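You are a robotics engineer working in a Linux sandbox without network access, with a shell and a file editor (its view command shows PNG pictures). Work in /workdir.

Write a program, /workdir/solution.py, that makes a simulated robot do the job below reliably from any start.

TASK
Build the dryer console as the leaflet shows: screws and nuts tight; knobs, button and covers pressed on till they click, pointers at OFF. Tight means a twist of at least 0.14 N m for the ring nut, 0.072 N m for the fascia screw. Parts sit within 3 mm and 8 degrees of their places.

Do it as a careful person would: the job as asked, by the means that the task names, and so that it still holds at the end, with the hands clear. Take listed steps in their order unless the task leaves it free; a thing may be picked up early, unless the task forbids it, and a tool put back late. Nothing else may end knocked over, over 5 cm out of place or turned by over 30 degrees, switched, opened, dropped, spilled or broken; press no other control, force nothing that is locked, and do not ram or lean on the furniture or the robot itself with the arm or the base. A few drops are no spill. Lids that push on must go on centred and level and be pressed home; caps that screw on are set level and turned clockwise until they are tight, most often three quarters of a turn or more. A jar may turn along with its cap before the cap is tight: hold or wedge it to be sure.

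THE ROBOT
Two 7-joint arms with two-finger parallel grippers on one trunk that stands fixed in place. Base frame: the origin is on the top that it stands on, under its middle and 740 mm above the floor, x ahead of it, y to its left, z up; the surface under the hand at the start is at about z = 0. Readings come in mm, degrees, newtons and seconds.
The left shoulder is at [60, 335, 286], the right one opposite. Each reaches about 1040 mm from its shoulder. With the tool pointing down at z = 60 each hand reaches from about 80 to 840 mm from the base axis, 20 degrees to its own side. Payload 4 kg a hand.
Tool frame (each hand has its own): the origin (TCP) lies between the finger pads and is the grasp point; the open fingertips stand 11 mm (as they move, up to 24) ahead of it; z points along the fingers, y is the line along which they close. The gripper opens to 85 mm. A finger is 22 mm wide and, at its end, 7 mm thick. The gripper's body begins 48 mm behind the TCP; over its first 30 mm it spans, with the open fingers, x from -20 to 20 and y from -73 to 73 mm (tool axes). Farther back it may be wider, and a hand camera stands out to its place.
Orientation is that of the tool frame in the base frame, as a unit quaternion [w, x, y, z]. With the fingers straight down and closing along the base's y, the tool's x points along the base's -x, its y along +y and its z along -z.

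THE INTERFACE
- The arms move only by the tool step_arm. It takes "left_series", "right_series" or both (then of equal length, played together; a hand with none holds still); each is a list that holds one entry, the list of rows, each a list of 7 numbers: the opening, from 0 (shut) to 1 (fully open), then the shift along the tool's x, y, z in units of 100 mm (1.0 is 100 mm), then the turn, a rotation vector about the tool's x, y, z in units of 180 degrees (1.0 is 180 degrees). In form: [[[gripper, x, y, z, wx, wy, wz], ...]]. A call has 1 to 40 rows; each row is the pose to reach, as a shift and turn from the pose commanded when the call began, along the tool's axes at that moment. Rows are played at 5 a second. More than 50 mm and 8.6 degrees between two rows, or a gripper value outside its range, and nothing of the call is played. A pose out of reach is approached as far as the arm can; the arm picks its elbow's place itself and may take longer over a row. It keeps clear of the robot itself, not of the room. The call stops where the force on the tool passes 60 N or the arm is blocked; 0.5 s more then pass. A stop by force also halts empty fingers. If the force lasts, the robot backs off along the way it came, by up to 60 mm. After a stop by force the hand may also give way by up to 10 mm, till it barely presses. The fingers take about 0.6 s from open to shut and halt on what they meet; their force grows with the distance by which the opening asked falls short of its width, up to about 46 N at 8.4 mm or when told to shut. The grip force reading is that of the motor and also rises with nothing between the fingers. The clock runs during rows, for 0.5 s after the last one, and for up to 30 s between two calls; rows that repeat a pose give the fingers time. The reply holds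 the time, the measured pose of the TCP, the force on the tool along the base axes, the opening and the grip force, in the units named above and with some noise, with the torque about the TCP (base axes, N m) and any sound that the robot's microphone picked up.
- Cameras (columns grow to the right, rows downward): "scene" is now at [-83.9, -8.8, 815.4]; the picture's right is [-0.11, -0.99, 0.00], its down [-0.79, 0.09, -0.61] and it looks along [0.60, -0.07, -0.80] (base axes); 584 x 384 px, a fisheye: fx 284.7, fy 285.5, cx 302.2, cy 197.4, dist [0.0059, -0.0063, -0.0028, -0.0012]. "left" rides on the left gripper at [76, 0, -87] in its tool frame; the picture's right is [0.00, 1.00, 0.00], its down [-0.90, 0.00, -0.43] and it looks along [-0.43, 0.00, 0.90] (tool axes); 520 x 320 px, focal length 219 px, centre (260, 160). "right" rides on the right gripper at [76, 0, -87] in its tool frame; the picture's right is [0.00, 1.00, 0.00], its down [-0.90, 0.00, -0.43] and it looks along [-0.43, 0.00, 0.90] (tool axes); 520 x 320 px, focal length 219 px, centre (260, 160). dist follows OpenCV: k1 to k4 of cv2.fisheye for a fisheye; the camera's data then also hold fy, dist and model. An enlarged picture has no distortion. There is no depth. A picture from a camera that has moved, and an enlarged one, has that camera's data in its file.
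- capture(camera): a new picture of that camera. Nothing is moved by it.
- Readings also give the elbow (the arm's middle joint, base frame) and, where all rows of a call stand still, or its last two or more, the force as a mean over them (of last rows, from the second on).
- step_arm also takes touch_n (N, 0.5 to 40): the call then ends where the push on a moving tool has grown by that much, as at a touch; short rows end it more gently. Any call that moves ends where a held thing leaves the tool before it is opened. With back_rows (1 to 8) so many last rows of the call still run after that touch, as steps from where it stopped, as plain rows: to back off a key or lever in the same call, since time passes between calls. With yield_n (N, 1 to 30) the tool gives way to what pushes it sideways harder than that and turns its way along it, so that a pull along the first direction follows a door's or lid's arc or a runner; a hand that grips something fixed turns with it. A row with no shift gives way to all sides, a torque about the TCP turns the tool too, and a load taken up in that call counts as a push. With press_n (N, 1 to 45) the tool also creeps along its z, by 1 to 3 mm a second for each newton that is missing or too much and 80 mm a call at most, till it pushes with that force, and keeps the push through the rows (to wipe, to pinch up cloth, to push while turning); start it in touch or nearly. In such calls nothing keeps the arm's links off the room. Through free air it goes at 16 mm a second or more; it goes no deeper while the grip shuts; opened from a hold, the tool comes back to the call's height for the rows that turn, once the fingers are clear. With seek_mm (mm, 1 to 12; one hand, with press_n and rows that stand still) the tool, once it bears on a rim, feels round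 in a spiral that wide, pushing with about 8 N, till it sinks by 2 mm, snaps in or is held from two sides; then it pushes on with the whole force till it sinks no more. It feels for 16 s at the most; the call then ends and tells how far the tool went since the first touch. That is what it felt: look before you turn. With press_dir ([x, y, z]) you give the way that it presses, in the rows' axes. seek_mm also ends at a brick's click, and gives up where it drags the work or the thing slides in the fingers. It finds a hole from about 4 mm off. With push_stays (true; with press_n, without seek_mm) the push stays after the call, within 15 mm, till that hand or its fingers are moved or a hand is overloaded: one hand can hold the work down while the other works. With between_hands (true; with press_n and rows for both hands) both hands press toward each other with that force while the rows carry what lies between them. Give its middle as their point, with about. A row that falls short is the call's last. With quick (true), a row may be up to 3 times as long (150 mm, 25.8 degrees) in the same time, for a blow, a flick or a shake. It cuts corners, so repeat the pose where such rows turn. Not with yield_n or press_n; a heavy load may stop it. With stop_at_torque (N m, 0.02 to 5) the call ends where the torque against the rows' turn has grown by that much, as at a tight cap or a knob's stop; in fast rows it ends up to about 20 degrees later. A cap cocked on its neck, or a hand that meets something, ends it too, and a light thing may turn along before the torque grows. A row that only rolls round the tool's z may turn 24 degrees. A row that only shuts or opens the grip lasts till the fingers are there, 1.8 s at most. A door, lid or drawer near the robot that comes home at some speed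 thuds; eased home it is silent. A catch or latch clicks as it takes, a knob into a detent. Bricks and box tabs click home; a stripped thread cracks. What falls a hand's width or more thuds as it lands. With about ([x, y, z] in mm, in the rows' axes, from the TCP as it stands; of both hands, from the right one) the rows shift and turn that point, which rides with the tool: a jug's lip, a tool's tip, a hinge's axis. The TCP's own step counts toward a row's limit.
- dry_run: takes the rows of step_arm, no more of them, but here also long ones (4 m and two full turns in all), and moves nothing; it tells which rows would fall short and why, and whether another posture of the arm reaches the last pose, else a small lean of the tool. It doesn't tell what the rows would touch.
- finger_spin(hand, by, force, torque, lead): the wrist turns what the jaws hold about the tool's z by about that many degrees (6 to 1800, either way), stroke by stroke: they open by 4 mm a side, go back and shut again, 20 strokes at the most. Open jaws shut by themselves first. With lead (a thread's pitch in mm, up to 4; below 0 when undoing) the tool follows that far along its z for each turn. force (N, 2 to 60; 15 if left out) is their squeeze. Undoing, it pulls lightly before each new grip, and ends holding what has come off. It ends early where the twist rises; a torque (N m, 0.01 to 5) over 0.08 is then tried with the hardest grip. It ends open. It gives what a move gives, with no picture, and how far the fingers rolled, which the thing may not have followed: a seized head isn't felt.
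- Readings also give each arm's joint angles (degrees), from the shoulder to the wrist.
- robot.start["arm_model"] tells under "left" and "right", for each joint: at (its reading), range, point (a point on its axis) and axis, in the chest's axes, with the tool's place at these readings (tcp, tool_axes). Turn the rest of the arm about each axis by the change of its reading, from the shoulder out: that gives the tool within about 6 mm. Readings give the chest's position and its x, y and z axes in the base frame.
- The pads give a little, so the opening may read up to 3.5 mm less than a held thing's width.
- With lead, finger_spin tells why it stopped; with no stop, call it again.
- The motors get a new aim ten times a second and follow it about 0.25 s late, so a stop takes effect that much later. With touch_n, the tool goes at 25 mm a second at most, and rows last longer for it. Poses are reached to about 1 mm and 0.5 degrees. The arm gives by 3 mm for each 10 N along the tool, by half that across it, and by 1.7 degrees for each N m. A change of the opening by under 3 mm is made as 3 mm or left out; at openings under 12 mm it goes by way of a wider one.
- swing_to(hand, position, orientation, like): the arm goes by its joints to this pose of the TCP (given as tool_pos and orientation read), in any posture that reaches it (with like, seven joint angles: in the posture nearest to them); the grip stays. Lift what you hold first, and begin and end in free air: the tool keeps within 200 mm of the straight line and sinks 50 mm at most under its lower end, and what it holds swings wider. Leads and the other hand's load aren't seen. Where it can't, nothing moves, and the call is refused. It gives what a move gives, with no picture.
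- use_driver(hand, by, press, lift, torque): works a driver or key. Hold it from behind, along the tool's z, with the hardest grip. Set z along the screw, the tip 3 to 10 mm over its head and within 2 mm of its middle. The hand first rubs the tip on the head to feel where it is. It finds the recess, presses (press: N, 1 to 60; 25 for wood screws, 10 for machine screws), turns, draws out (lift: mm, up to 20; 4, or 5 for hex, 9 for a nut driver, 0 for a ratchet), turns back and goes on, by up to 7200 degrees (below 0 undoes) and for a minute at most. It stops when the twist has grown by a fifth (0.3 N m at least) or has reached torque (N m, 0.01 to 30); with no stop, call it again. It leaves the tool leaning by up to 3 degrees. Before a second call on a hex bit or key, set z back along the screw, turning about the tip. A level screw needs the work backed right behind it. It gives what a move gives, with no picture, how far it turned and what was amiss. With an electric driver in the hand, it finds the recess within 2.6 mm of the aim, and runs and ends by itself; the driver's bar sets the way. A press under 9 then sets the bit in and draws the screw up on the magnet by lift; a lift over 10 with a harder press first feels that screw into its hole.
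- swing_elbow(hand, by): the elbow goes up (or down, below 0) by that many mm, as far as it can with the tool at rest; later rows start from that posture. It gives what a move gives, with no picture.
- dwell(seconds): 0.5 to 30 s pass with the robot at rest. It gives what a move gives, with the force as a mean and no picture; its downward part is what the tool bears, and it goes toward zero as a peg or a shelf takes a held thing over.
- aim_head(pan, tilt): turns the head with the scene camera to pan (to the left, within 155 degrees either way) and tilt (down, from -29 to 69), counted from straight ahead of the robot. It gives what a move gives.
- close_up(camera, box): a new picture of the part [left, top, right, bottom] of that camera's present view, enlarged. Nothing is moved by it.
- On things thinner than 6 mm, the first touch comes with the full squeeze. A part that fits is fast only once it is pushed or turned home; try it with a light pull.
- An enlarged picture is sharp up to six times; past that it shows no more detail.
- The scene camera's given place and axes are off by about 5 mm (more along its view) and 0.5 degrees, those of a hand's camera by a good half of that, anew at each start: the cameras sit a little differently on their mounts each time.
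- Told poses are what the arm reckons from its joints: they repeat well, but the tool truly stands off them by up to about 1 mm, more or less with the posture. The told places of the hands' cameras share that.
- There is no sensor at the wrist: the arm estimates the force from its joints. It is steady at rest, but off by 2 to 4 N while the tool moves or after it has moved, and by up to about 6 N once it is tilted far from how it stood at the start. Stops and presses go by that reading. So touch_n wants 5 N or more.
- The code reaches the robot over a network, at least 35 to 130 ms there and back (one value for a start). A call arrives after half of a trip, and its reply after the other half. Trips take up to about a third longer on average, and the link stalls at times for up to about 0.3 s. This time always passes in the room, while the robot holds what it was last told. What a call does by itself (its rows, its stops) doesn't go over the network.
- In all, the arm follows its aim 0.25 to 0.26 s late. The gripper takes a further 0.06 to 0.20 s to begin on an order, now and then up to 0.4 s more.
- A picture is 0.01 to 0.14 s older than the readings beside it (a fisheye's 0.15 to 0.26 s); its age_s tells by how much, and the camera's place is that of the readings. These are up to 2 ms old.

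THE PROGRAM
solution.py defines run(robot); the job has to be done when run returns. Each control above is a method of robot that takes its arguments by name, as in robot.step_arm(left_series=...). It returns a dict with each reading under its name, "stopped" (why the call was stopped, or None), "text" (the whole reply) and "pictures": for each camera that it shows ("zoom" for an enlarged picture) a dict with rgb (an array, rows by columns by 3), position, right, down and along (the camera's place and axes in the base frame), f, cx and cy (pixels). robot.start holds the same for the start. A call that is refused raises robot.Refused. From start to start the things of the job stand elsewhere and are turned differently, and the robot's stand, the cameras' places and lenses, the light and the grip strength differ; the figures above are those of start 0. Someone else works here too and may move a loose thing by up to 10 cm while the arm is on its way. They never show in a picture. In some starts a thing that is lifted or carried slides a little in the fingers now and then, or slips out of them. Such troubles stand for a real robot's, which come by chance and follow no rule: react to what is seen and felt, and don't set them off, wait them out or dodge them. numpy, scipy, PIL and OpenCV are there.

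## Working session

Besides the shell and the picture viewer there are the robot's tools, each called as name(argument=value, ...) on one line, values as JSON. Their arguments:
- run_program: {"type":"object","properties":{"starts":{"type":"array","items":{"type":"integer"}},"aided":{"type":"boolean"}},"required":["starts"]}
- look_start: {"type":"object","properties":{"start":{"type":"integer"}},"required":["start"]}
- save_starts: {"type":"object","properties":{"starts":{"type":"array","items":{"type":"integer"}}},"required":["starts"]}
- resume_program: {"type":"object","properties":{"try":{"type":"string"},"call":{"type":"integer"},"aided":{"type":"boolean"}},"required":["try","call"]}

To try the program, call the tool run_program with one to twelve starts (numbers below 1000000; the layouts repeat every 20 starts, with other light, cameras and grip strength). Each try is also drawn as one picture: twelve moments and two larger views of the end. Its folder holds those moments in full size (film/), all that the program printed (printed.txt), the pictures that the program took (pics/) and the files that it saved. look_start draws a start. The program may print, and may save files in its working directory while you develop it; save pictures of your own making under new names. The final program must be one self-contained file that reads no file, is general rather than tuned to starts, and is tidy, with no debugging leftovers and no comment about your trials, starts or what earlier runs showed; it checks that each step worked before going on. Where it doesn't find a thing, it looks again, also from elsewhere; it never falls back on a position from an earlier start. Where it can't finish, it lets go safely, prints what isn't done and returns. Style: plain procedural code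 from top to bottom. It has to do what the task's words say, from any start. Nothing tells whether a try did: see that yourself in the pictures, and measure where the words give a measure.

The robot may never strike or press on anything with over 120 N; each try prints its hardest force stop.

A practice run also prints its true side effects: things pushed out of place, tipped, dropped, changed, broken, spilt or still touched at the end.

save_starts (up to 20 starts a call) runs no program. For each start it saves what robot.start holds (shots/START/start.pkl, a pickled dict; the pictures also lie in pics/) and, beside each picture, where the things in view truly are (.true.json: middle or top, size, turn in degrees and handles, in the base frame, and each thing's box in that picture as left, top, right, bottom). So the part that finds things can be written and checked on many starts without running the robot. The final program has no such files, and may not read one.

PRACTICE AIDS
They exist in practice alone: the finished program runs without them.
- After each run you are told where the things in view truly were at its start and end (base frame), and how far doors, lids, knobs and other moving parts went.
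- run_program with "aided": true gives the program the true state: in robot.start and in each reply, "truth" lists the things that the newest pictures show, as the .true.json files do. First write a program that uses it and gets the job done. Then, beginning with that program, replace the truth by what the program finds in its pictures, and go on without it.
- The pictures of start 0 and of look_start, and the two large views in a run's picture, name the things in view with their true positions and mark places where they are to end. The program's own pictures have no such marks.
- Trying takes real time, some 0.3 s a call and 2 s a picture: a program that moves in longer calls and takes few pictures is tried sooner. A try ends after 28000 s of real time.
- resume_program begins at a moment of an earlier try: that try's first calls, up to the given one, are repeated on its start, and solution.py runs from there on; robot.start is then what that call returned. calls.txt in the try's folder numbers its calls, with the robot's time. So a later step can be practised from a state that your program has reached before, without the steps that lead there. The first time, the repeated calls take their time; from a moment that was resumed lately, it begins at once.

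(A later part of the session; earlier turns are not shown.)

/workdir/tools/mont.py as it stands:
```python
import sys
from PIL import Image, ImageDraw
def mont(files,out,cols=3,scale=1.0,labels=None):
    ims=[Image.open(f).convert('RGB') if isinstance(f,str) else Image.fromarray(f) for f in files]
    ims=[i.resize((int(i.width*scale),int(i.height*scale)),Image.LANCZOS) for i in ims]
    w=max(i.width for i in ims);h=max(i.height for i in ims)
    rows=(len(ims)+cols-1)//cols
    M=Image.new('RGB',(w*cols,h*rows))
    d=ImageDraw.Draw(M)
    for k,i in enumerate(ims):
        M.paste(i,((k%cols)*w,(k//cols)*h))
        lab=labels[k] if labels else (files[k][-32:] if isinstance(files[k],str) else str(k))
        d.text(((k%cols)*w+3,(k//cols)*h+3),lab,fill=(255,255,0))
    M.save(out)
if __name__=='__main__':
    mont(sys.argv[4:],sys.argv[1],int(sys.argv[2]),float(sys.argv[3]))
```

View /workdir/view/a.png

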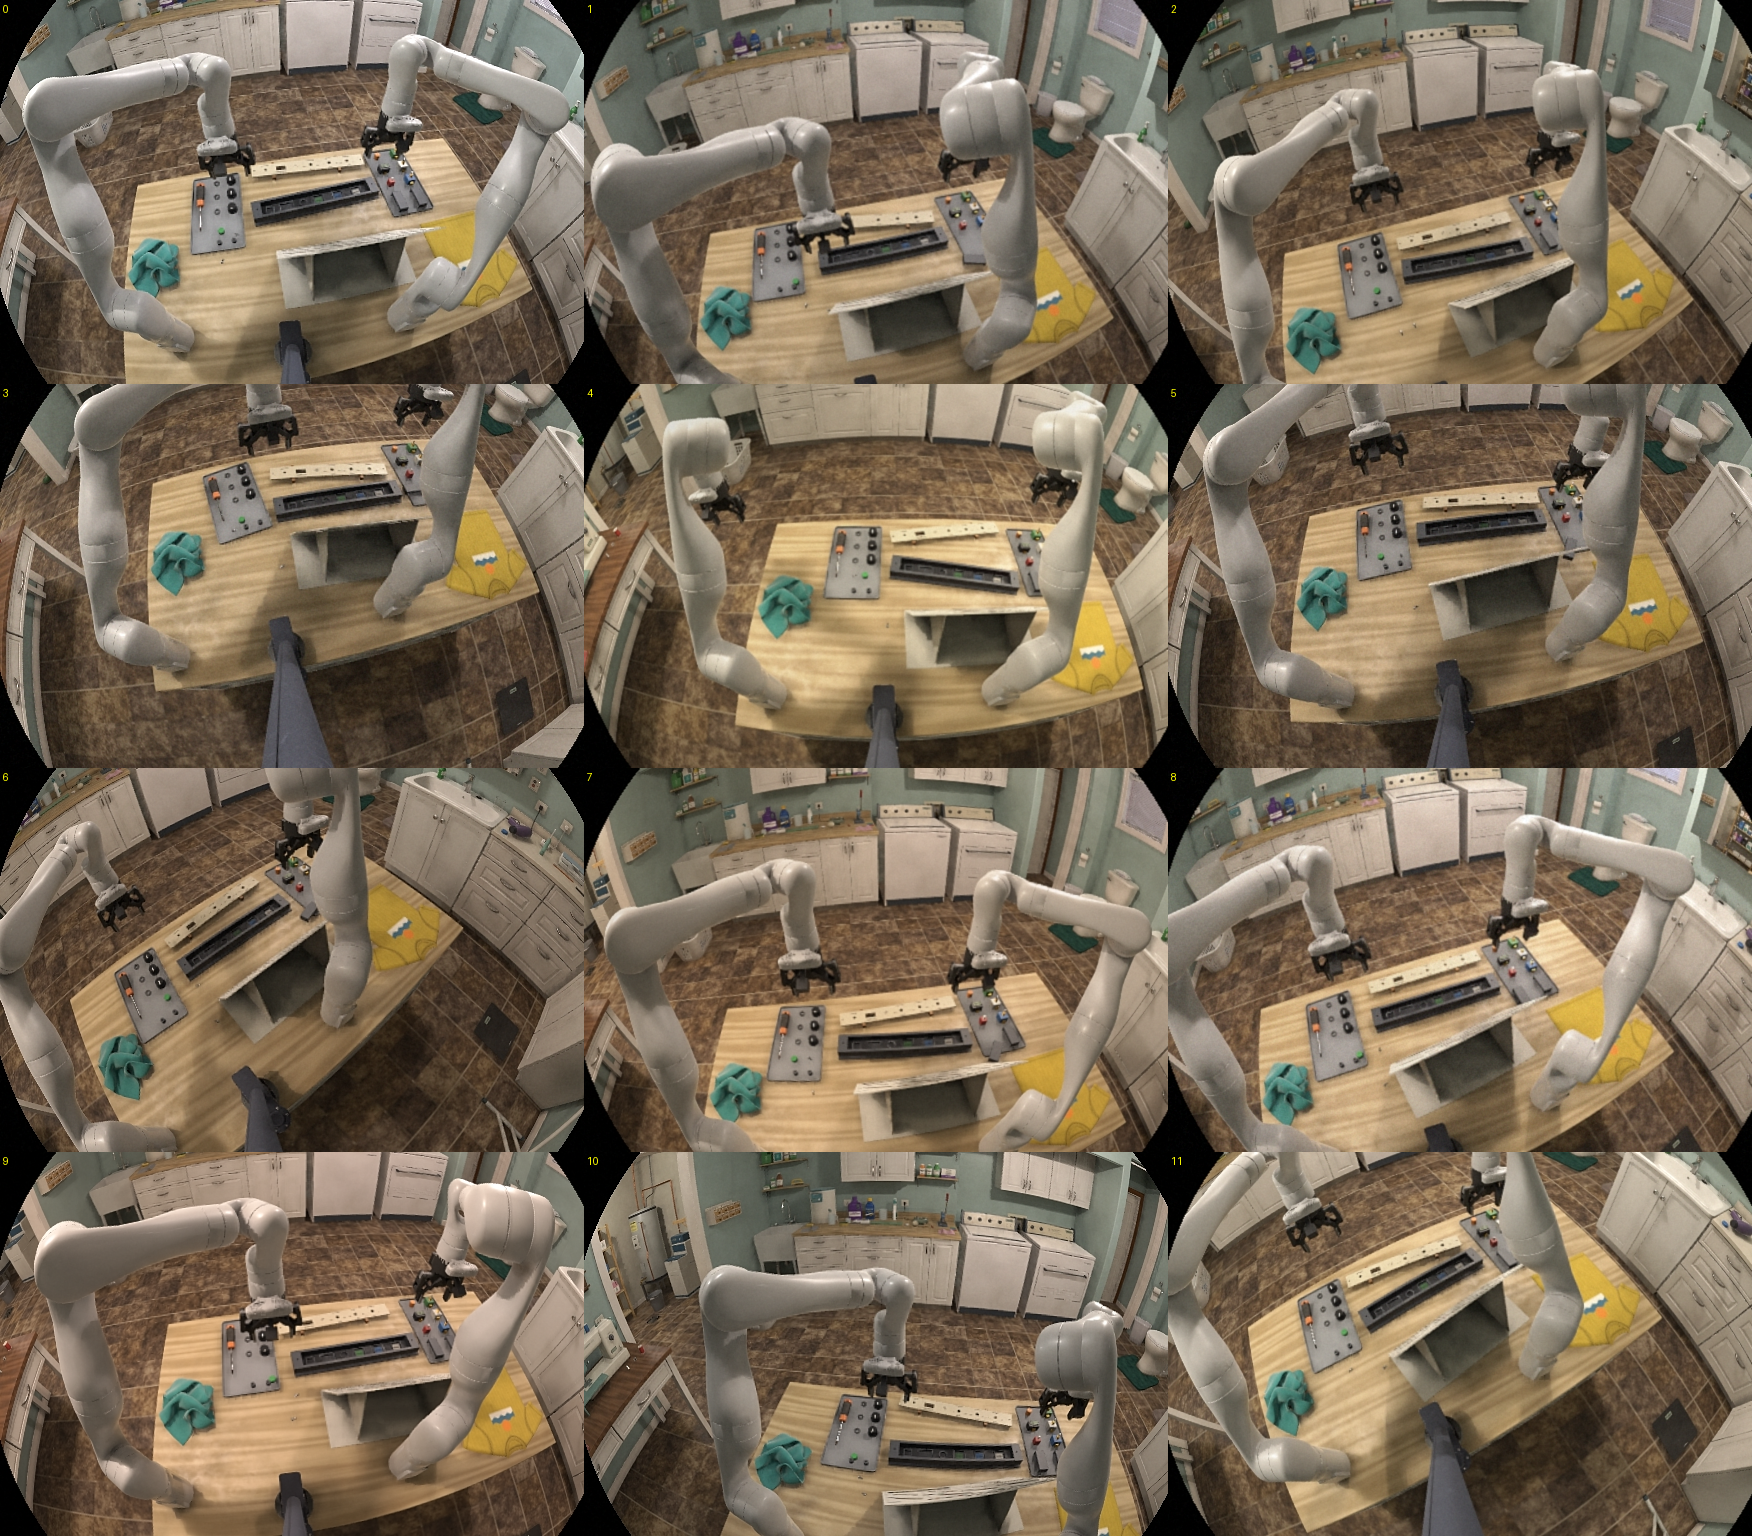

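View /workdir/view/b.png

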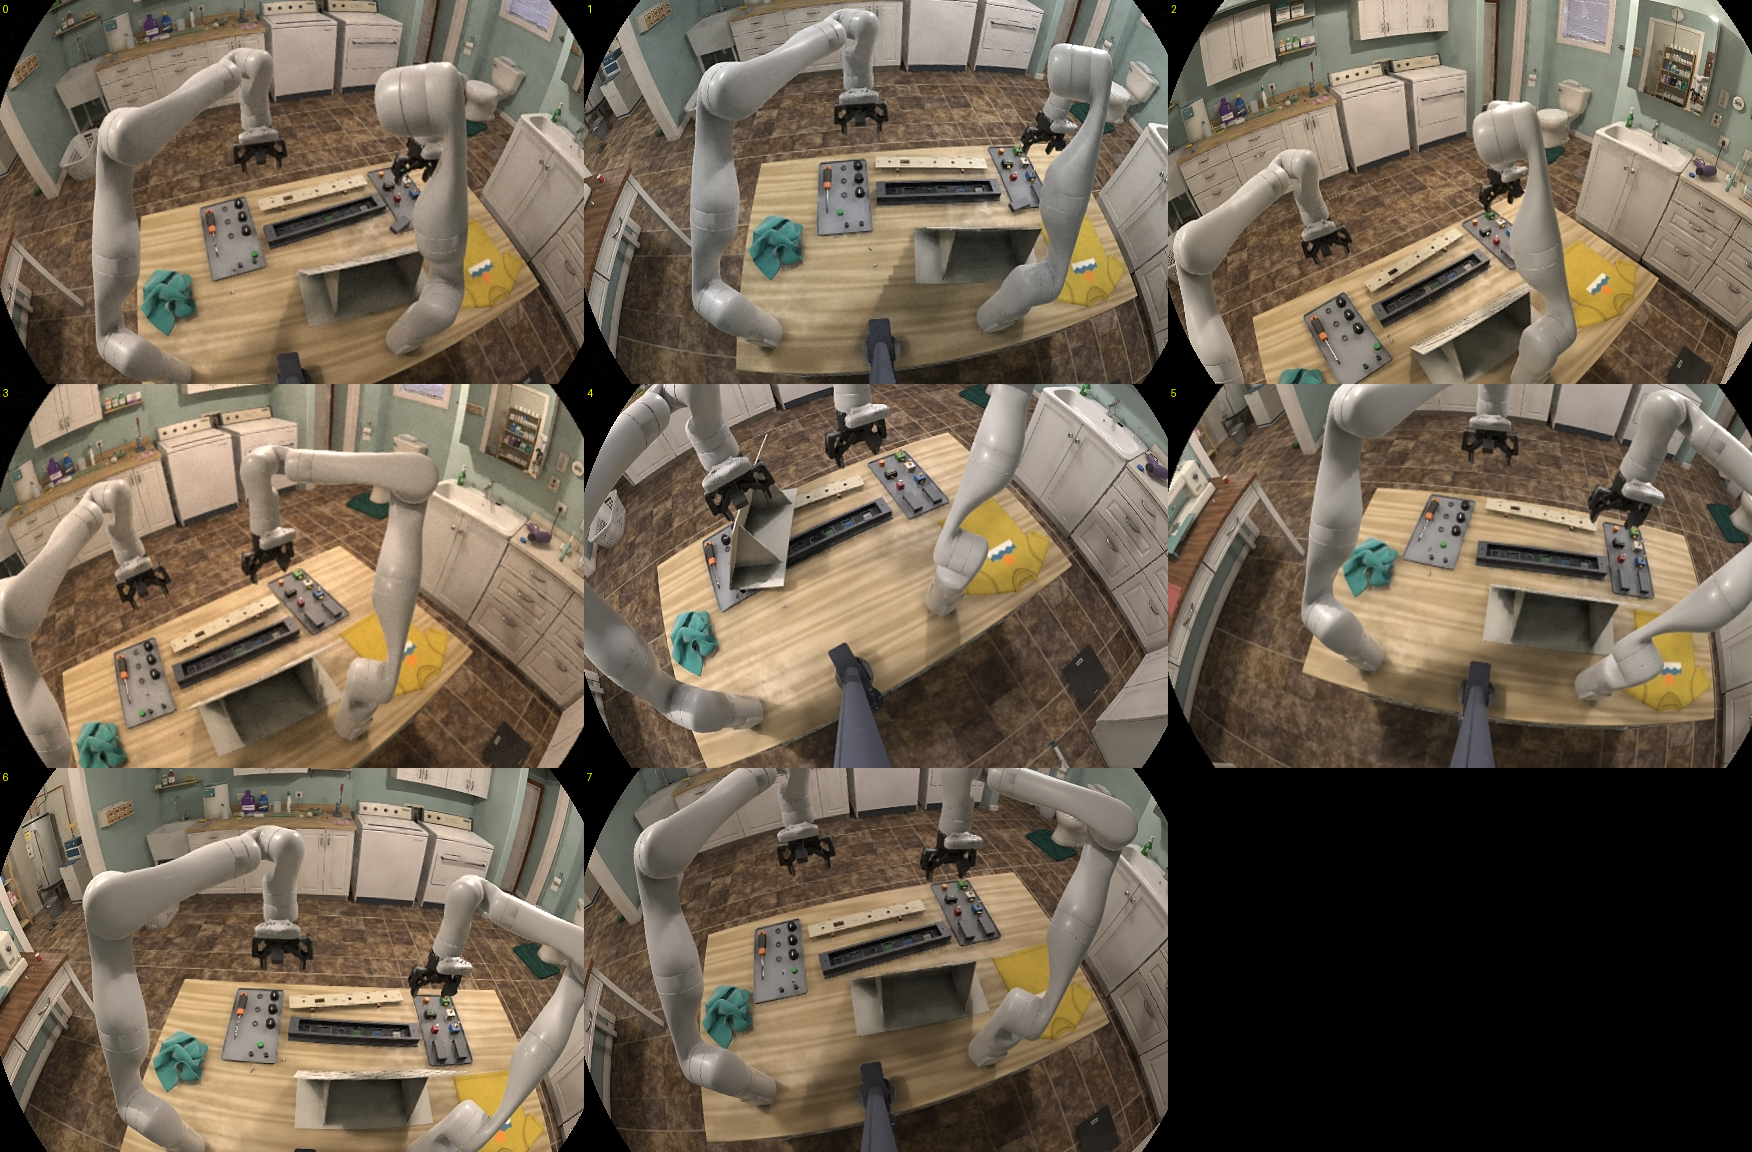

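```bash
cd /workdir; cat shots/16/pics/000_scene.true.json; echo; cat shots/16/pics/000_left.true.json
```

```text
{"time_s": 0.0, "things": [{"name": "console housing", "centre": [449.0, -144.0, 17.0], "size": [460.0, 96.0, 33.0], "yaw": 87.0, "tilt": 0, "foot_top_z": [0.0, 33.0], "box": [202, 114, 310, 185]}, {"name": "timer switch", "centre": [562.0, -558.0, 32.0], "size": [34.0, 40.0, 56.0], "yaw": 87.0, "tilt": 0, "foot_top_z": [4.0, 60.0], "box": [319, 75, 332, 89]}, {"name": "heat switch", "centre": [490.0, -554.0, 32.0], "size": [34.0, 40.0, 56.0], "yaw": 87.0, "tilt": 0, "foot_top_z": [4.0, 60.0], "box": [329, 86, 342, 101]}, {"name": "signal switch", "centre": [634.0, -561.0, 32.0], "size": [34.0, 40.0, 56.0], "yaw": 87.0, "tilt": 0, "foot_top_z": [4.0, 60.0], "box": [311, 65, 322, 79]}, {"name": "buzzer", "centre": [641.0, -477.0, 17.0], "size": [22.0, 22.0, 26.0], "yaw": 87.0, "tilt": 0, "foot_top_z": [4.0, 30.0], "box": [295, 76, 301, 83]}, {"name": "time display", "centre": [566.0, -473.0, 21.0], "size": [44.0, 34.0, 33.0], "yaw": 87.0, "tilt": 0, "foot_top_z": [4.0, 37.0], "box": [301, 83, 313, 97]}, {"name": "start switch", "centre": [497.0, -469.0, 26.0], "size": [22.0, 22.0, 43.0], "yaw": 87.0, "tilt": 0, "foot_top_z": [4.0, 47.0], "box": [312, 96, 321, 106]}, {"name": "console fascia", "centre": [635.0, -144.0, 19.0], "size": [444.0, 58.0, 5.0], "yaw": 81.0, "tilt": 0, "foot_top_z": [16.0, 21.0], "box": [210, 90, 281, 126]}, {"name": "control knob", "centre": [647.0, 194.0, 17.0], "size": [36.0, 34.0, 26.0], "yaw": 157.0, "tilt": 0, "foot_top_z": [4.0, 30.0], "box": [137, 151, 147, 162]}, {"name": "end cover", "centre": [404.0, -547.0, 15.0], "size": [36.0, 80.0, 22.0], "yaw": 87.0, "tilt": 0, "foot_top_z": [4.0, 26.0], "box": [338, 100, 359, 122]}, {"name":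 "fascia screw", "centre": [291.0, 87.0, 4.0], "size": [9.0, 9.0, 15.0], "yaw": 172.0, "tilt": 77, "foot_top_z": [-4.0, 11.0]}, {"name": "end cover", "centre": [408.0, -463.0, 15.0], "size": [36.0, 80.0, 22.0], "yaw": 87.0, "tilt": 0, "foot_top_z": [4.0, 26.0], "box": [319, 108, 339, 130]}, {"name": "dryer console leaflet", "centre": [571.0, 45.0, 162.0], "size": [420.0, 193.0, 265.0], "yaw": 152.0, "tilt": 4, "foot_top_z": [15.0, 308.0], "box": [145, 45, 219, 208]}, {"name": "knob tray", "centre": [550.0, 202.0, 9.0], "size": [190.0, 330.0, 18.0], "yaw": 90.0, "tilt": 0, "foot_top_z": [0.0, 18.0], "box": [117, 136, 183, 230]}, {"name": "fascia rest", "centre": [634.0, -144.0, 8.0], "size": [300.0, 80.0, 16.0], "yaw": 81.0, "tilt": 0, "foot_top_z": [0.0, 16.0]}, {"name": "switch tray", "centre": [514.0, -510.0, 6.0], "size": [180.0, 330.0, 12.0], "yaw": 87.0, "tilt": 0, "foot_top_z": [0.0, 12.0], "box": [283, 66, 367, 137]}]}
{"time_s": 0.0, "things": [{"name": "console housing", "centre": [449.0, -144.0, 17.0], "size": [460.0, 96.0, 33.0], "yaw": 87.0, "tilt": 0, "foot_top_z": [0.0, 33.0], "box": [54, 108, 260, 159]}, {"name": "timer switch", "centre": [562.0, -558.0, 32.0], "size": [34.0, 40.0, 56.0], "yaw": 87.0, "tilt": 0, "foot_top_z": [4.0, 60.0], "box": [0, 175, 23, 196]}, {"name": "heat switch", "centre": [490.0, -554.0, 32.0], "size": [34.0, 40.0, 56.0], "yaw": 87.0, "tilt": 0, "foot_top_z": [4.0, 60.0], "box": [0, 148, 9, 166]}, {"name": "signal switch", "centre": [634.0, -561.0, 32.0], "size": [34.0, 40.0, 56.0], "yaw": 87.0, "tilt": 0, "foot_top_z": [4.0, 60.0], "box": [1, 200, 35, 224]}, {"name": "buzzer", "centre": [641.0, -477.0, 17.0], "size": [22.0, 22.0, 26.0], "yaw": 87.0, "tilt": 0, "foot_top_z": [4.0, 30.0], "box": [47, 206, 65, 219]}, {"name": "time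 display", "centre": [566.0, -473.0, 21.0], "size": [44.0, 34.0, 33.0], "yaw": 87.0, "tilt": 0, "foot_top_z": [4.0, 37.0], "box": [27, 177, 61, 197]}, {"name": "start switch", "centre": [497.0, -469.0, 26.0], "size": [22.0, 22.0, 43.0], "yaw": 87.0, "tilt": 0, "foot_top_z": [4.0, 47.0], "box": [17, 152, 44, 167]}, {"name": "console fascia", "centre": [635.0, -144.0, 19.0], "size": [444.0, 58.0, 5.0], "yaw": 81.0, "tilt": 0, "foot_top_z": [16.0, 21.0], "box": [94, 188, 214, 221]}, {"name": "control knob", "centre": [647.0, 194.0, 17.0], "size": [36.0, 34.0, 26.0], "yaw": 157.0, "tilt": 0, "foot_top_z": [4.0, 30.0], "box": [323, 204, 337, 221]}, {"name": "end cover", "centre": [404.0, -547.0, 15.0], "size": [36.0, 80.0, 22.0], "yaw": 87.0, "tilt": 0, "foot_top_z": [4.0, 26.0]}, {"name": "fascia screw", "centre": [291.0, 87.0, 4.0], "size": [9.0, 9.0, 15.0], "yaw": 172.0, "tilt": 77, "foot_top_z": [-4.0, 11.0], "box": [293, 47, 300, 56]}, {"name": "end cover", "centre": [408.0, -463.0, 15.0], "size": [36.0, 80.0, 22.0], "yaw": 87.0, "tilt": 0, "foot_top_z": [4.0, 26.0], "box": [0, 97, 38, 140]}, {"name": "dryer console leaflet", "centre": [571.0, 45.0, 162.0], "size": [420.0, 193.0, 265.0], "yaw": 152.0, "tilt": 4, "foot_top_z": [15.0, 308.0], "box": [198, 78, 369, 300]}, {"name": "knob tray", "centre": [550.0, 202.0, 9.0], "size": [190.0, 330.0, 18.0], "yaw": 90.0, "tilt": 0, "foot_top_z": [0.0, 18.0], "box": [295, 103, 399, 232]}, {"name": "fascia rest", "centre": [634.0, -144.0, 8.0], "size": [300.0, 80.0, 16.0], "yaw": 81.0, "tilt": 0, "foot_top_z": [0.0, 16.0], "box": [139, 186, 191, 217]}, {"name": "switch tray", "centre": [514.0, -510.0, 6.0], "size": [180.0, 330.0, 12.0], "yaw": 87.0, "tilt": 0, "foot_top_z": [0.0, 12.0], "box": [0, 87, 85, 224]}]}
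```

```bash
cd /workdir; cat > tools/base.py <<'E'
import numpy as np, cv2, pickle, time, os
from scipy.spatial.transform import Rotation as Rot

def q2R(q):
    return Rot.from_quat([q[1], q[2], q[3], q[0]]).as_matrix()
def R2q(R):
    x, y, z, w = Rot.from_matrix(R).as_quat()
    return [float(w), float(x), float(y), float(z)]
def Rz(a): return Rot.from_euler('z', a, degrees=True).as_matrix()
def Ry(a): return Rot.from_euler('y', a, degrees=True).as_matrix()
def Rx(a): return Rot.from_euler('x', a, degrees=True).as_matrix()
DOWN = np.diag([-1., 1., -1.])
def down(yaw=0., tilt=0.):
    return Rz(yaw) @ DOWN @ Ry(tilt)
CAM = np.array([76., 0., -87.])
def save(name, pic):
    cv2.imwrite(name + '.png', pic['rgb'][:, :, ::-1])
    pickle.dump(pic, open(name + '.pkl', 'wb'))
def swing(robot, hand, p, R, **k):
    return robot.swing_to(hand=hand, position=[float(v) for v in p], orientation=R2q(R), **k)
E
cat tools/base.py > solution.py; cat >> solution.py <<'E'
def run(robot):
    print(os.getcwd(), os.listdir('.'))
    print([a for a in dir(robot) if not a.startswith('_')])
    print(robot.start.get('truth'))
    t=time.time()
    r=swing(robot,'left',[450,300,300],down(0))
    print(r['text'], r.keys())
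    for i,(c,tilt) in enumerate([([560,-130,330],-35),([520,-130,400],-20)]):
        R=down(180,tilt)
        try:
            r=swing(robot,'right',np.array(c)-R@CAM,R)
        except robot.Refused as e:
            print('refused',e); continue
        print(r['text'])
        r=robot.capture(camera='right')
        print(r['text'],r.keys())
        save(f'leaf{i}',r['pictures']['right'])
        for j,box in enumerate([[80,20,280,160],[240,20,440,160],[80,140,280,280],[240,140,440,280]]):
            r=robot.close_up(camera='right',box=box)
            print(r['text'],{k:(v.shape if k=='rgb' else v) for k,v in r['pictures']['zoom'].items()})
            save(f'leaf{i}_{j}',r['pictures']['zoom'])
    print(time.time()-t)
E
```

```text
(no output)
```

run_program(starts=[0], aided=true)

```text
start 0: the program ran to its end; ended at 14 s after 13 calls; force stops 0; side effects: none; picture: runs/002_start0/film.png
truly, at the start (base frame, mm): console housing middle [508.0, -134.0, 17.0], turned 99.0 degrees; timer switch middle [632.0, -508.0, 32.0], turned 96.0 degrees; heat switch middle [560.0, -515.0, 32.0], turned 96.0 degrees; signal switch middle [704.0, -500.0, 32.0], turned 96.0 degrees; buzzer middle [697.0, -415.0, 17.0], turned 96.0 degrees; time display middle [623.0, -423.0, 21.0], turned 96.0 degrees; start switch middle [554.0, -431.0, 26.0], turned 96.0 degrees; console fascia middle [673.0, -126.0, 19.0], turned 93.0 degrees; ring nut middle [628.0, 233.0, 8.0], turned 95.0 degrees; control knob middle [632.0, 177.0, 17.0], turned 95.0 degrees; ring nut middle [562.0, 228.0, 8.0], turned 95.0 degrees; control knob middle [566.0, 171.0, 17.0], turned 95.0 degrees; ring nut middle [496.0, 223.0, 8.0], turned 95.0 degrees; control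 knob middle [501.0, 166.0, 17.0], turned 95.0 degrees; start button middle [412.0, 203.0, 11.0], turned 38.0 degrees; fascia screw middle [304.0, 197.0, 4.0], turned -21.0 degrees
truly, at the end (base frame, mm): console housing middle [508.0, -134.0, 17.0], turned 99.0 degrees; timer switch middle [632.0, -508.0, 32.0], turned 96.0 degrees; heat switch middle [560.0, -515.0, 32.0], turned 96.0 degrees; signal switch middle [704.0, -500.0, 32.0], turned 96.0 degrees; time display middle [623.0, -423.0, 21.0], turned 96.0 degrees; start switch middle [554.0, -431.0, 26.0], turned 96.0 degrees; console fascia middle [673.0, -126.0, 19.0], turned 93.0 degrees; ring nut middle [628.0, 233.0, 8.0], turned 95.0 degrees; control knob middle [632.0, 177.0, 17.0], turned 95.0 degrees; ring nut middle [562.0, 228.0, 8.0], turned 95.0 degrees; control knob middle [566.0, 171.0, 17.0], turned 95.0 degrees; ring nut middle [496.0, 223.0, 8.0], turned 95.0 degrees; control knob middle [501.0, 166.0, 17.0], turned 95.0 degrees; start button middle [412.0, 203.0, 11.0], turned 38.0 degrees; fascia screw middle [304.0, 197.0, 4.0], turned -21.0 degrees; end cover middle [475.0, -522.0, 15.0], turned 96.0 degrees
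0.0042]), 'down': array([-0.4912, -0.0058,  0.871 ]), 'along': array([-0.871 , -0.0019, -0.4912]), 'f': 499.9, 'cx': 442.9, 'cy': 45.7, 'age_s': 0.12, 'rgb': (320, 520, 3)}
2.29 times; it has an f, cx and cy of its own {'position': array([ 560.3, -130. ,  329. ]), 'right': array([ 0.0045, -1.    , -0.0042]), 'down': array([-0.4913, -0.0058,  0.871 ]), 'along': array([-0.871 , -0.0019, -0.4913]), 'f': 499.9, 'cx': 77.1, 'cy': 45.7, 'age_s': 0.1, 'rgb': (320, 520, 3)}
time: 13.6
left_tool_pos: [450.1, 300.0, 300.2]
left_orientation: [0.0, 0.0, 1.0, -0.001]
left_force: [-0.5, -0.5, -0.3]
left_wrist_torque: [0.02, -0.09, -0.02]
left_grip_width: 85.1
left_finger_force: 0.0
left_joint angles: [-43.9, 27.5, -72.5, 92.4, 26.5, 79.9, 148.4]
left_elbow: [189.0, 467.9, 662.0]
right_tool_pos: [418.7, -130.1, 344.8]
right_orientation: [0.002, 0.985, 0.0, -0.173]
right_force: [0.8, -2.9, -2.0]
right_wrist_torque: [0.51, 0.03, -0.02]
right_grip_width: 85.1
right_finger_force: 0.1
right_joint angles: [12.5, 28.6, -19.3, 66.7, -0.9, 103.3, -31.0]
right_elbow: [256.1, -292.9, 656.1]
chest position: [-0.0, -0.1, 285.8]
chest axes: [[1.0, 0.0, 0.0], [0.0, 1.0, 0.0], [0.0, 0.0, 1.0]]
head pan, tilt: [-6.6, 52.8]
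taken dict_keys(['stopped', 'text', 'taken', 'truth', 'pictures'])
2.29 times; it has an f, cx and cy of its own {'position': array([ 520.2, -129.6,  399.7]), 'right': array([ 0.0021, -1.    ,  0.0032]), 'down': array([-0.7021,  0.0008,  0.7121]), 'along': array([-0.7121, -0.0038, -0.7021]), 'f': 499.9, 'cx': 442.9, 'cy': 320.0, 'age_s': 0.106, 'rgb': (320, 520, 3)}
2.29 times; it has an f, cx and cy of its own {'position': array([ 520.3, -129.6,  399.6]), 'right': array([ 0.0021, -1.    ,  0.0032]), 'down': array([-0.7018,  0.0008,  0.7124]), 'along': array([-0.7124, -0.0038, -0.7018]), 'f': 499.9, 'cx': 77.1, 'cy': 320.0, 'age_s': 0.109, 'rgb': (320, 520, 3)}
2.29 times; it has an f, cx and cy of its own {'position': array([ 520.3, -129.6,  399.5]), 'right': array([ 0.0021, -1.    ,  0.0032]), 'down': array([-0.7016,  0.0008,  0.7126]), 'along': array([-0.7126, -0.0038, -0.7016]), 'f': 499.9, 'cx': 442.9, 'cy': 45.7, 'age_s': 0.089, 'rgb': (320, 520, 3)}
2.29 times; it has an f, cx and cy of its own {'position': array([ 520.4, -129.6,  399.4]), 'right': array([ 0.0021, -1.    ,  0.0032]), 'down': array([-0.7015,  0.0008,  0.7127]), 'along': array([-0.7127, -0.0037, -0.7015]), 'f': 499.9, 'cx': 77.1, 'cy': 45.7, 'age_s': 0.102, 'rgb': (320, 520, 3)}
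24.38002848625183
```

```bash
cd /workdir; ls runs/002_start0 runs/002_start0/*/; head -c 2500 runs/002_start0/printed.txt; cat runs/002_start0/calls.txt | cut -c1-200; python3 - <<'E'
import sys,cv2
sys.path.insert(0,'tools')
from mont import mont
d='runs/002_start0/'
ims=[cv2.imread(d+n+'.png')[::-1,::-1,::-1].copy() for n in ['leaf0','leaf1','leaf0_3','leaf0_2','leaf0_1','leaf0_0']]
mont(ims,'view/a.png',2,1.5)
E
```

```text
runs/002_start0:
calls.txt
film
film.png
leaf0.pkl
leaf0.png
leaf0_0.pkl
leaf0_0.png
leaf0_1.pkl
leaf0_1.png
leaf0_2.pkl
leaf0_2.png
leaf0_3.pkl
leaf0_3.png
leaf1.pkl
leaf1.png
leaf1_0.pkl
leaf1_0.png
leaf1_1.pkl
leaf1_1.png
leaf1_2.pkl
leaf1_2.png
leaf1_3.pkl
leaf1_3.png
pics
printed.txt
solution.py

runs/002_start0/film/:
00_0s.png
01_0s.png
02_0s.png
03_12s.png
04_12s.png
05_12s.png
06_12s.png
07_12s.png
08_12s.png
09_14s.png
10_14s.png
11_14s.png

runs/002_start0/pics/:
000_left.json
000_left.png
000_right.json
000_right.png
000_scene.json
000_scene.png
004_right.json
004_right.png
005_zoom.json
005_zoom.png
006_zoom.json
006_zoom.png
007_zoom.json
007_zoom.png
008_zoom.json
008_zoom.png
010_right.json
010_right.png
011_zoom.json
011_zoom.png
012_zoom.json
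012_zoom.png
013_zoom.json
013_zoom.png
014_zoom.json
014_zoom.png
/workdir/runs/002_start0 ['.link', 'solution.py', 'printed.txt', 'pics']
['Refused', 'start']
[{'name': 'console housing', 'centre': [508.0, -134.0, 17.0], 'size': [460.0, 96.0, 33.0], 'yaw': 99.0, 'tilt': 0, 'foot_top_z': [0.0, 33.0]}, {'name': 'timer switch', 'centre': [632.0, -508.0, 32.0], 'size': [34.0, 40.0, 56.0], 'yaw': 96.0, 'tilt': 0, 'foot_top_z': [4.0, 60.0]}, {'name': 'heat switch', 'centre': [560.0, -515.0, 32.0], 'size': [34.0, 40.0, 56.0], 'yaw': 96.0, 'tilt': 0, 'foot_top_z': [4.0, 60.0]}, {'name': 'signal switch', 'centre': [704.0, -500.0, 32.0], 'size': [34.0, 40.0, 56.0], 'yaw': 96.0, 'tilt': 0, 'foot_top_z': [4.0, 60.0]}, {'name': 'buzzer', 'centre': [697.0, -415.0, 17.0], 'size': [22.0, 22.0, 26.0], 'yaw': 96.0, 'tilt': 0, 'foot_top_z': [4.0, 30.0]}, {'name': 'time display', 'centre': [623.0, -423.0, 21.0], 'size': [44.0, 34.0, 33.0], 'yaw': 96.0, 'tilt': 0, 'foot_top_z': [4.0, 37.0]}, {'name': 'start switch', 'centre': [554.0, -431.0, 26.0], 'size': [22.0, 22.0, 43.0], 'yaw': 96.0, 'tilt': 0, 'foot_top_z': [4.0, 47.0]}, {'name': 'console fascia', 'centre': [673.0, -126.0, 19.0], 'size': [444.0, 58.0, 5.0], 'yaw': 93.0, 'tilt': 0, 'foot_top_z': [16.0, 21.0]}, {'name': 'ring nut', 'centre': [628.0, 233.0, 8.0], 'size': [22.0, 21.0, 8.0], 'yaw': 95.0, 'tilt': 0, 'foot_top_z': [4.0, 12.0]}, {'name': 'control knob', 'centre': [632.0, 177.0, 17.0], 'size': [36.0, 34.0, 26.0], 'yaw': 95.0, 'tilt': 0, 'foot_top_z': [4.0, 30.0]}, {'name': 'ring nut', 'centre': [562.0, 228.0, 8.0], 'size': [22.0, 21.0, 8.0], 'yaw': 95.0, 'tilt': 0, 'foot_top_z': [4.0, 12.0]}, {'name': 'control knob', 'centre': [566.0, 171.0, 17.0], 'size': [36.0, 34.0, 26.0], 'yaw': 95.0, 'tilt': 0, 'foot_top_z': [4.0, 30.0]},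 {'name': 'ring nut', 'centre': [496.0, 223.0, 8.0], 'size': [22.0, 21.0, 8.0], 'yaw': 95.0, 'tilt': 0, 'foot_top_z': [4.0, 12.0]}, {'name': 'control knob', 'centre': [501.0, 166.0, 17.0], 'size': [36.0, 34.0, 26.0], 'yaw': 95.0, 'tilt': 0, 'foot_top_z': [4.0, 30.0]}, {'name': 'start button', 'centre': [412.0, 203.0, 11.0], 'size': [22.0, 22.0, 13.0], 'yaw': 38.0, 'tilt': 0, 'foot_top_z': [4.0, 17.0]}, {'name': 'fascia screw', 'centre': [304.0, 197.0, 4.0], 'size': [9.0, 9.0, 15.0], 'yaw': -21.0, 'tilt': 76, 'foot_top_z': [-3.0, 10.0]}]
time: 2.9
left_tool_pos: [450.1, 300.3, 300.4]
left_orientation: [0.0, 0.0, 1.0, -0.001]
left_force: [-0.5, -0.5, -0.3]
left_wrist_torque: [0.02, -0.09, -0.02]
left_grip_width: 85.1
left_finger_force: 0.2
left_joint angles1 2.9 s swing_to
2 11.8 s swing_to
3 11.8 s capture
4 11.9 s close_up
5 12.0 s close_up
6 12.1 s close_up
7 12.2 s close_up
8 13.6 s swing_to
9 13.7 s capture
10 13.8 s close_up
11 13.8 s close_up
12 13.9 s close_up
13 14.0 s close_up
```

View /workdir/view/a.png

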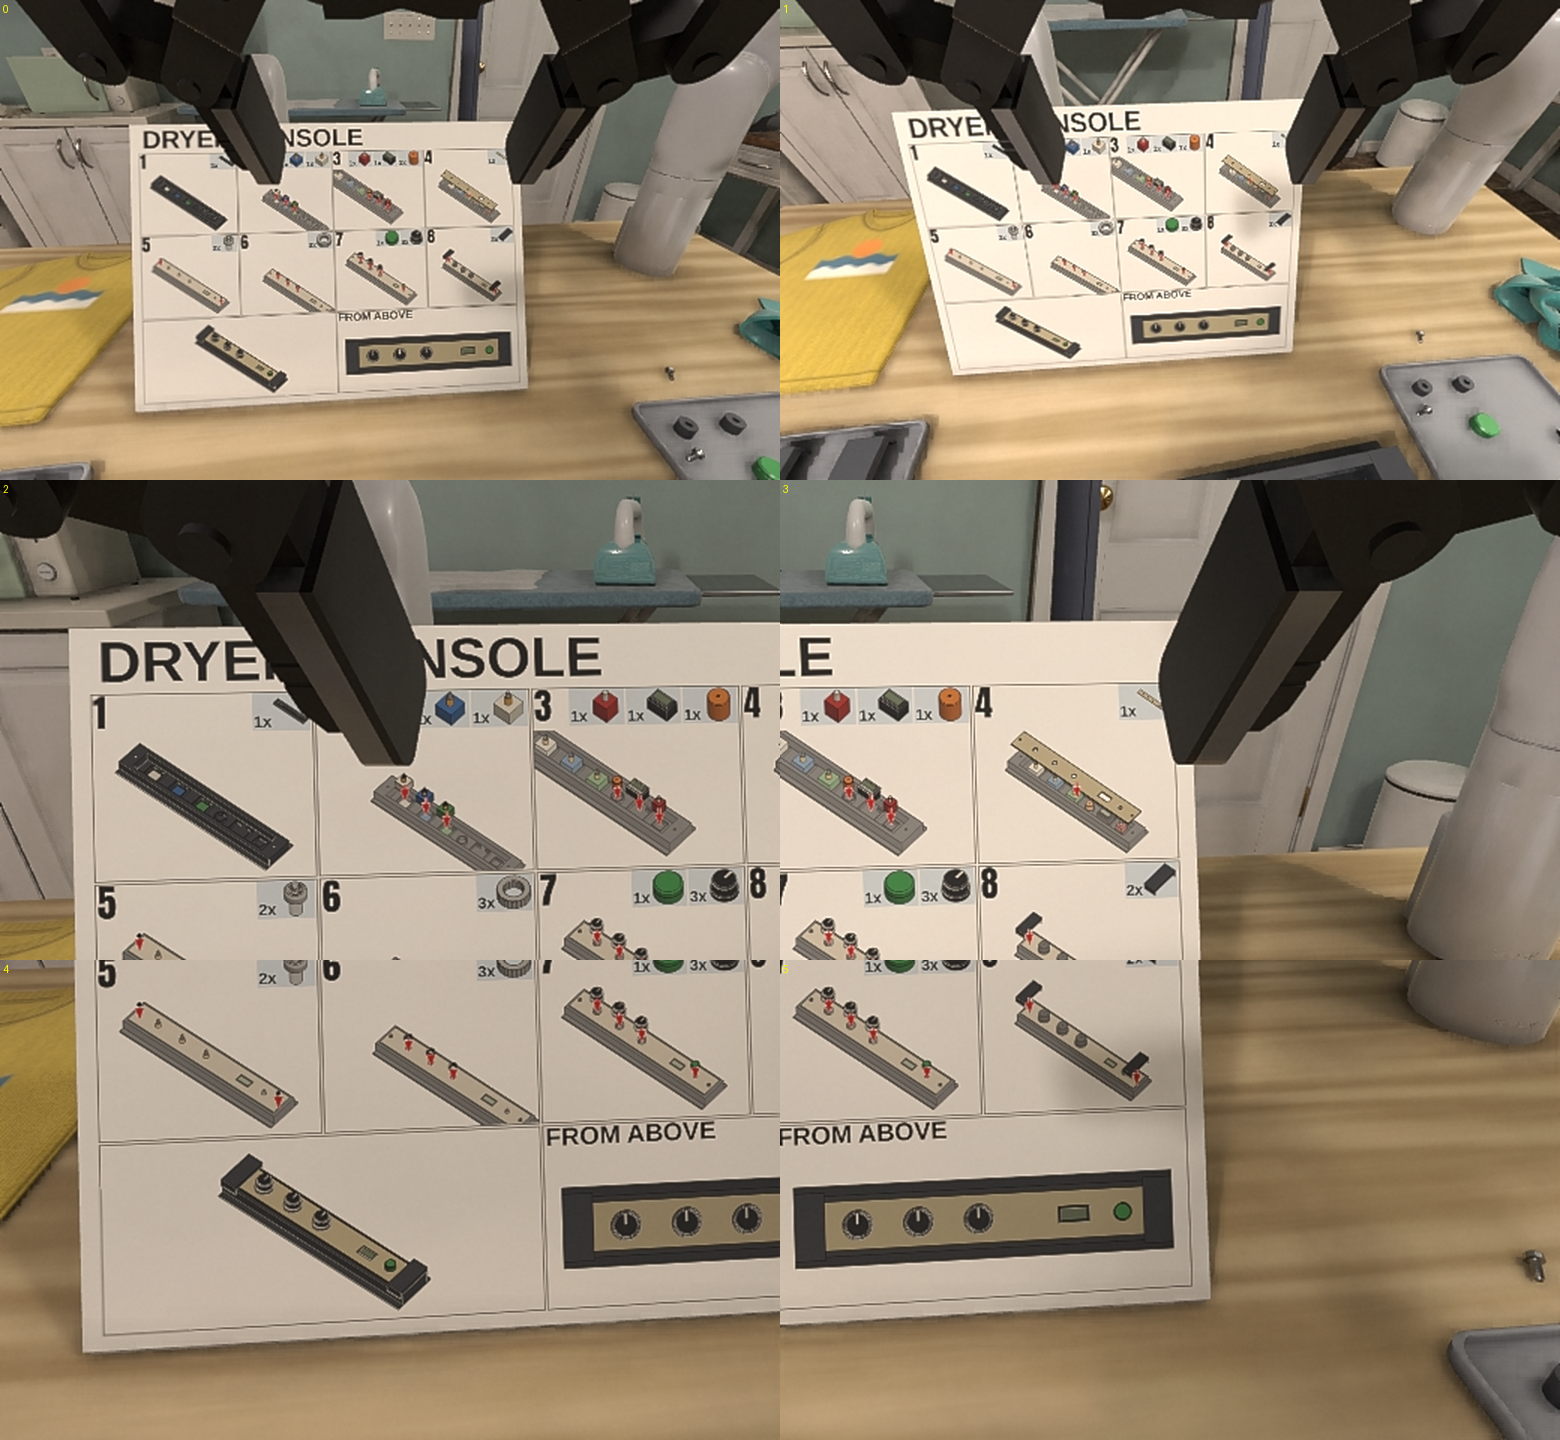

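```bash
cd /workdir; cat >> tools/base.py <<'E'
def look(robot, hand, target, dist, yaw=0., pitch=0.):
    """camera looks at target from dist; pitch 0 is straight down"""
    R = down(yaw, 25.5 - pitch)
    a = R @ np.array([-0.4305, 0, 0.9026])
    c = np.array(target, float) - a * dist
    return swing(robot, hand, c - R @ CAM, R)
def proj(pic, P):
    d = np.asarray(P, float) - pic['position']
    z = d @ pic['along']
    return np.stack([pic['cx'] + pic['f'] * (d @ pic['right']) / z, pic['cy'] + pic['f'] * (d @ pic['down']) / z], -1)
def zoom_at(robot, hand, pic, P, k, name):
    u, v = proj(pic, P)
    w, h = 260 / k, 160 / k
    u = min(max(u, w), 520 - w); v = min(max(v, h), 320 - h)
    r = robot.close_up(camera=hand, box=[float(u - w), float(v - h), float(u + w), float(v + h)])
    save(name, r['pictures']['zoom'])
    return r['pictures']['zoom']
E
cat tools/base.py > solution.py; cat >> solution.py <<'E'
def run(robot):
    def cap(h,n):
        p=robot.capture(camera=h)['pictures'][h]; save(n,p); return p
    swing(robot,'left',[450,300,300],down(0))
    # switch tray
    look(robot,'right',[600,-470,20],290,6,0); p=cap('right','st')
    for i,P in enumerate([[632,-508,40],[560,-515,40],[704,-500,40],[697,-415,25],[623,-423,30],[554,-431,35],[475,-522,20]]):
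        zoom_at(robot,'right',p,P,5,f'st{i}')
    look(robot,'right',[600,-470,20],290,96,45); p=cap('right','su')
    for i,P in enumerate([[632,-508,35],[560,-515,35],[704,-500,35],[697,-415,20],[623,-423,22],[554,-431,28],[475,-522,15]]):
        zoom_at(robot,'right',p,P,4,f'su{i}')
    look(robot,'right',[540,-134,20],290,9,0); p=cap('right','ho')
    a=np.radians(99); u=np.array([np.cos(a),np.sin(a),0])
    for i,s in enumerate([-185,-90,10,100,185]):
        zoom_at(robot,'right',p,np.array([508,-134,20])+u*s,3.2,f'ho{i}')
    look(robot,'right',[690,-126,20],290,3,0); p=cap('right','fa')
    a=np.radians(93); u=np.array([np.cos(a),np.sin(a),0])
    for i,s in enumerate([-165,-50,60,165]):
        zoom_at(robot,'right',p,np.array([673,-126,21])+u*s,3.2,f'fa{i}')
    swing(robot,'right',[450,-400,300],down(0))
    look(robot,'left',[520,220,10],290,5,0); p=cap('left','kt')
    for i,P in enumerate([[530,195,20],[412,203,11],[375,185,10],[304,197,4],[560,290,10]]):
        zoom_at(robot,'left',p,P,4,f'kt{i}')
    look(robot,'left',[480,200,10],290,-85,45); p=cap('left','ku')
    for i,P in enumerate([[530,195,20],[412,203,11],[375,185,10],[304,197,4],[560,290,10]]):
        zoom_at(robot,'left',p,P,4,f'ku{i}')
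E
```

```text
(no output)
```

run_program(starts=[0])

```text
start 0: the program crashed; ended at 3 s after 2 calls; force stops 0; side effects: none; picture: runs/003_start0/film.png
truly, at the start (base frame, mm): console housing middle [508.0, -134.0, 17.0], turned 99.0 degrees; timer switch middle [632.0, -508.0, 32.0], turned 96.0 degrees; heat switch middle [560.0, -515.0, 32.0], turned 96.0 degrees; signal switch middle [704.0, -500.0, 32.0], turned 96.0 degrees; buzzer middle [697.0, -415.0, 17.0], turned 96.0 degrees; time display middle [623.0, -423.0, 21.0], turned 96.0 degrees; start switch middle [554.0, -431.0, 26.0], turned 96.0 degrees; console fascia middle [673.0, -126.0, 19.0], turned 93.0 degrees; ring nut middle [628.0, 233.0, 8.0], turned 95.0 degrees; control knob middle [632.0, 177.0, 17.0], turned 95.0 degrees; ring nut middle [562.0, 228.0, 8.0], turned 95.0 degrees; control knob middle [566.0, 171.0, 17.0], turned 95.0 degrees; ring nut middle [496.0, 223.0, 8.0], turned 95.0 degrees; control knob middle [501.0, 166.0, 17.0], turned 95.0 degrees; start button middle [412.0, 203.0, 11.0], turned 38.0 degrees; fascia screw middle [304.0, 197.0, 4.0], turned -21.0 degrees
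truly, at the end (base frame, mm): console housing middle [508.0, -134.0, 17.0], turned 99.0 degrees; timer switch middle [632.0, -508.0, 32.0], turned 96.0 degrees; heat switch middle [560.0, -515.0, 32.0], turned 96.0 degrees; signal switch middle [704.0, -500.0, 32.0], turned 96.0 degrees; buzzer middle [697.0, -415.0, 17.0], turned 96.0 degrees; time display middle [623.0, -423.0, 21.0], turned 96.0 degrees; start switch middle [554.0, -431.0, 26.0], turned 96.0 degrees; console fascia middle [673.0, -126.0, 19.0], turned 93.0 degrees; ring nut middle [628.0, 233.0, 8.0], turned 95.0 degrees; control knob middle [632.0, 177.0, 17.0], turned 95.0 degrees; ring nut middle [562.0, 228.0, 8.0], turned 95.0 degrees; control knob middle [566.0, 171.0, 17.0], turned 95.0 degrees; ring nut middle [496.0, 223.0, 8.0], turned 95.0 degrees; control knob middle [501.0, 166.0, 17.0], turned 95.0 degrees; start button middle [412.0, 203.0, 11.0], turned 38.0 degrees; fascia screw middle [304.0, 197.0, 4.0], turned -21.0 degrees
Traceback (most recent call last):
  File "solution.py", line 43, in run
    look(robot,'right',[600,-470,20],290,6,0); p=cap('right','st')
    ~~~~^^^^^^^^^^^^^^^^^^^^^^^^^^^^^^^^^^^^^
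  File "solution.py", line 26, in look
    return swing(robot, hand, c - R @ CAM, R)
  File "solution.py", line 20, in swing
    return robot.swing_to(hand=hand, position=[float(v) for v in p], orientation=R2q(R), **k)
           ~~~~~~~~~~~~~~^^^^^^^^^^^^^^^^^^^^^^^^^^^^^^^^^^^^^^^^^^^^^^^^^^^^^^^^^^^^^^^^^^^^
Refused: it found no way there; nothing moved
```

```bash
cd /workdir; python3 - <<'E'
import pickle,numpy as np
from scipy.spatial.transform import Rotation as Rot
np.set_printoptions(precision=3,suppress=True,linewidth=150)
for st in (0,4):
  s=pickle.load(open(f'shots/{st}/start.pkl','rb'))
  for h in ('left','right'):
    m=s['arm_model'][h]
    P=np.array(m['point']);A=np.array(m['axis']);tcp=np.array(m['tcp']);T=np.array(m['tool_axes']).T
    for j in range(7):
        R=Rot.from_rotvec(A[j]/np.linalg.norm(A[j])*np.radians(-m['at'][j])).as_matrix()
        P[j+1:]=(P[j+1:]-P[j])@R.T+P[j];A[j+1:]=A[j+1:]@R.T;tcp=R@(tcp-P[j])+P[j];T=R@T
    print(h);print(np.c_[P,A]);print(tcp,T.T.ravel())
E
python3 - <<'E'
import re
s=open('/workdir/solution.py').read()
s=s.replace("look(robot,'right',[600,-470,20],290,6,0)","look(robot,'right',[600,-470,20],290,-84,0)")
s=s.replace("look(robot,'right',[600,-470,20],290,96,45)","look(robot,'right',[600,-470,20],290,-40,50)")
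s=s.replace("look(robot,'right',[540,-134,20],290,9,0)","look(robot,'right',[490,-134,20],290,-171,0)")
s=s.replace("look(robot,'right',[690,-126,20],290,3,0)","look(robot,'right',[650,-126,20],290,-177,0)")
s=s.replace("look(robot,'left',[480,200,10],290,-85,45)","look(robot,'left',[480,200,10],290,-85,45)")
open('/workdir/solution.py','w').write(s)
E
```

```text
left
[[  60.     330.    -128.3      0.       0.      -1.   ]
 [  59.978  335.415    0.      -0.       1.       0.   ]
 [  60.034  341.766  210.432    0.       0.       1.   ]
 [  59.993  335.385  420.791   -0.       1.       0.   ]
 [  60.012  328.969  629.199    0.       0.       1.   ]
 [  60.     328.738  735.158   -0.       1.       0.   ]
 [  59.982  328.602  902.658    0.      -0.       1.   ]]
[  60.032  328.627 1044.658] [-1. -0.  0.  0. -1. -0.  0. -0.  1.]
right
[[  60.    -330.    -128.3      0.       0.       1.   ]
 [  60.036 -335.376   -0.      -0.       1.       0.   ]
 [  60.022 -341.734  210.352   -0.       0.      -1.   ]
 [  60.038 -335.39   420.78    -0.       1.       0.   ]
 [  60.082 -329.015  629.169   -0.       0.      -1.   ]
 [  60.048 -328.866  735.17     0.       1.       0.   ]
 [  60.088 -328.66   902.67     0.       0.      -1.   ]]
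[  60.09 -328.62 1044.67] [-1.  0. -0. -0. -1. -0. -0. -0.  1.]
left
[[  60.     330.    -128.3      0.       0.      -1.   ]
 [  59.989  335.36     0.       0.       1.       0.   ]
 [  59.976  341.713  210.394    0.      -0.       1.   ]
 [  60.037  335.299  420.794   -0.       1.       0.   ]
 [  60.005  328.954  629.207    0.      -0.       1.   ]
 [  59.998  328.821  735.083    0.       1.       0.   ]
 [  59.97   328.635  902.583   -0.      -0.       1.   ]]
[  59.997  328.64  1044.583] [-1.  0. -0. -0. -1. -0. -0. -0.  1.]
right
[[  60.    -330.    -128.3      0.       0.       1.   ]
 [  59.951 -335.385   -0.      -0.       1.       0.   ]
 [  59.98  -341.735  210.45     0.      -0.      -1.   ]
 [  60.031 -335.374  420.805    0.       1.      -0.   ]
 [  59.983 -329.015  629.241    0.      -0.      -1.   ]
 [  60.001 -328.829  735.205    0.       1.      -0.   ]
 [  60.023 -328.638  902.705    0.      -0.      -1.   ]]
[  60.011 -328.694 1044.705] [-1. -0. -0.  0. -1.  0. -0.  0.  1.]
```

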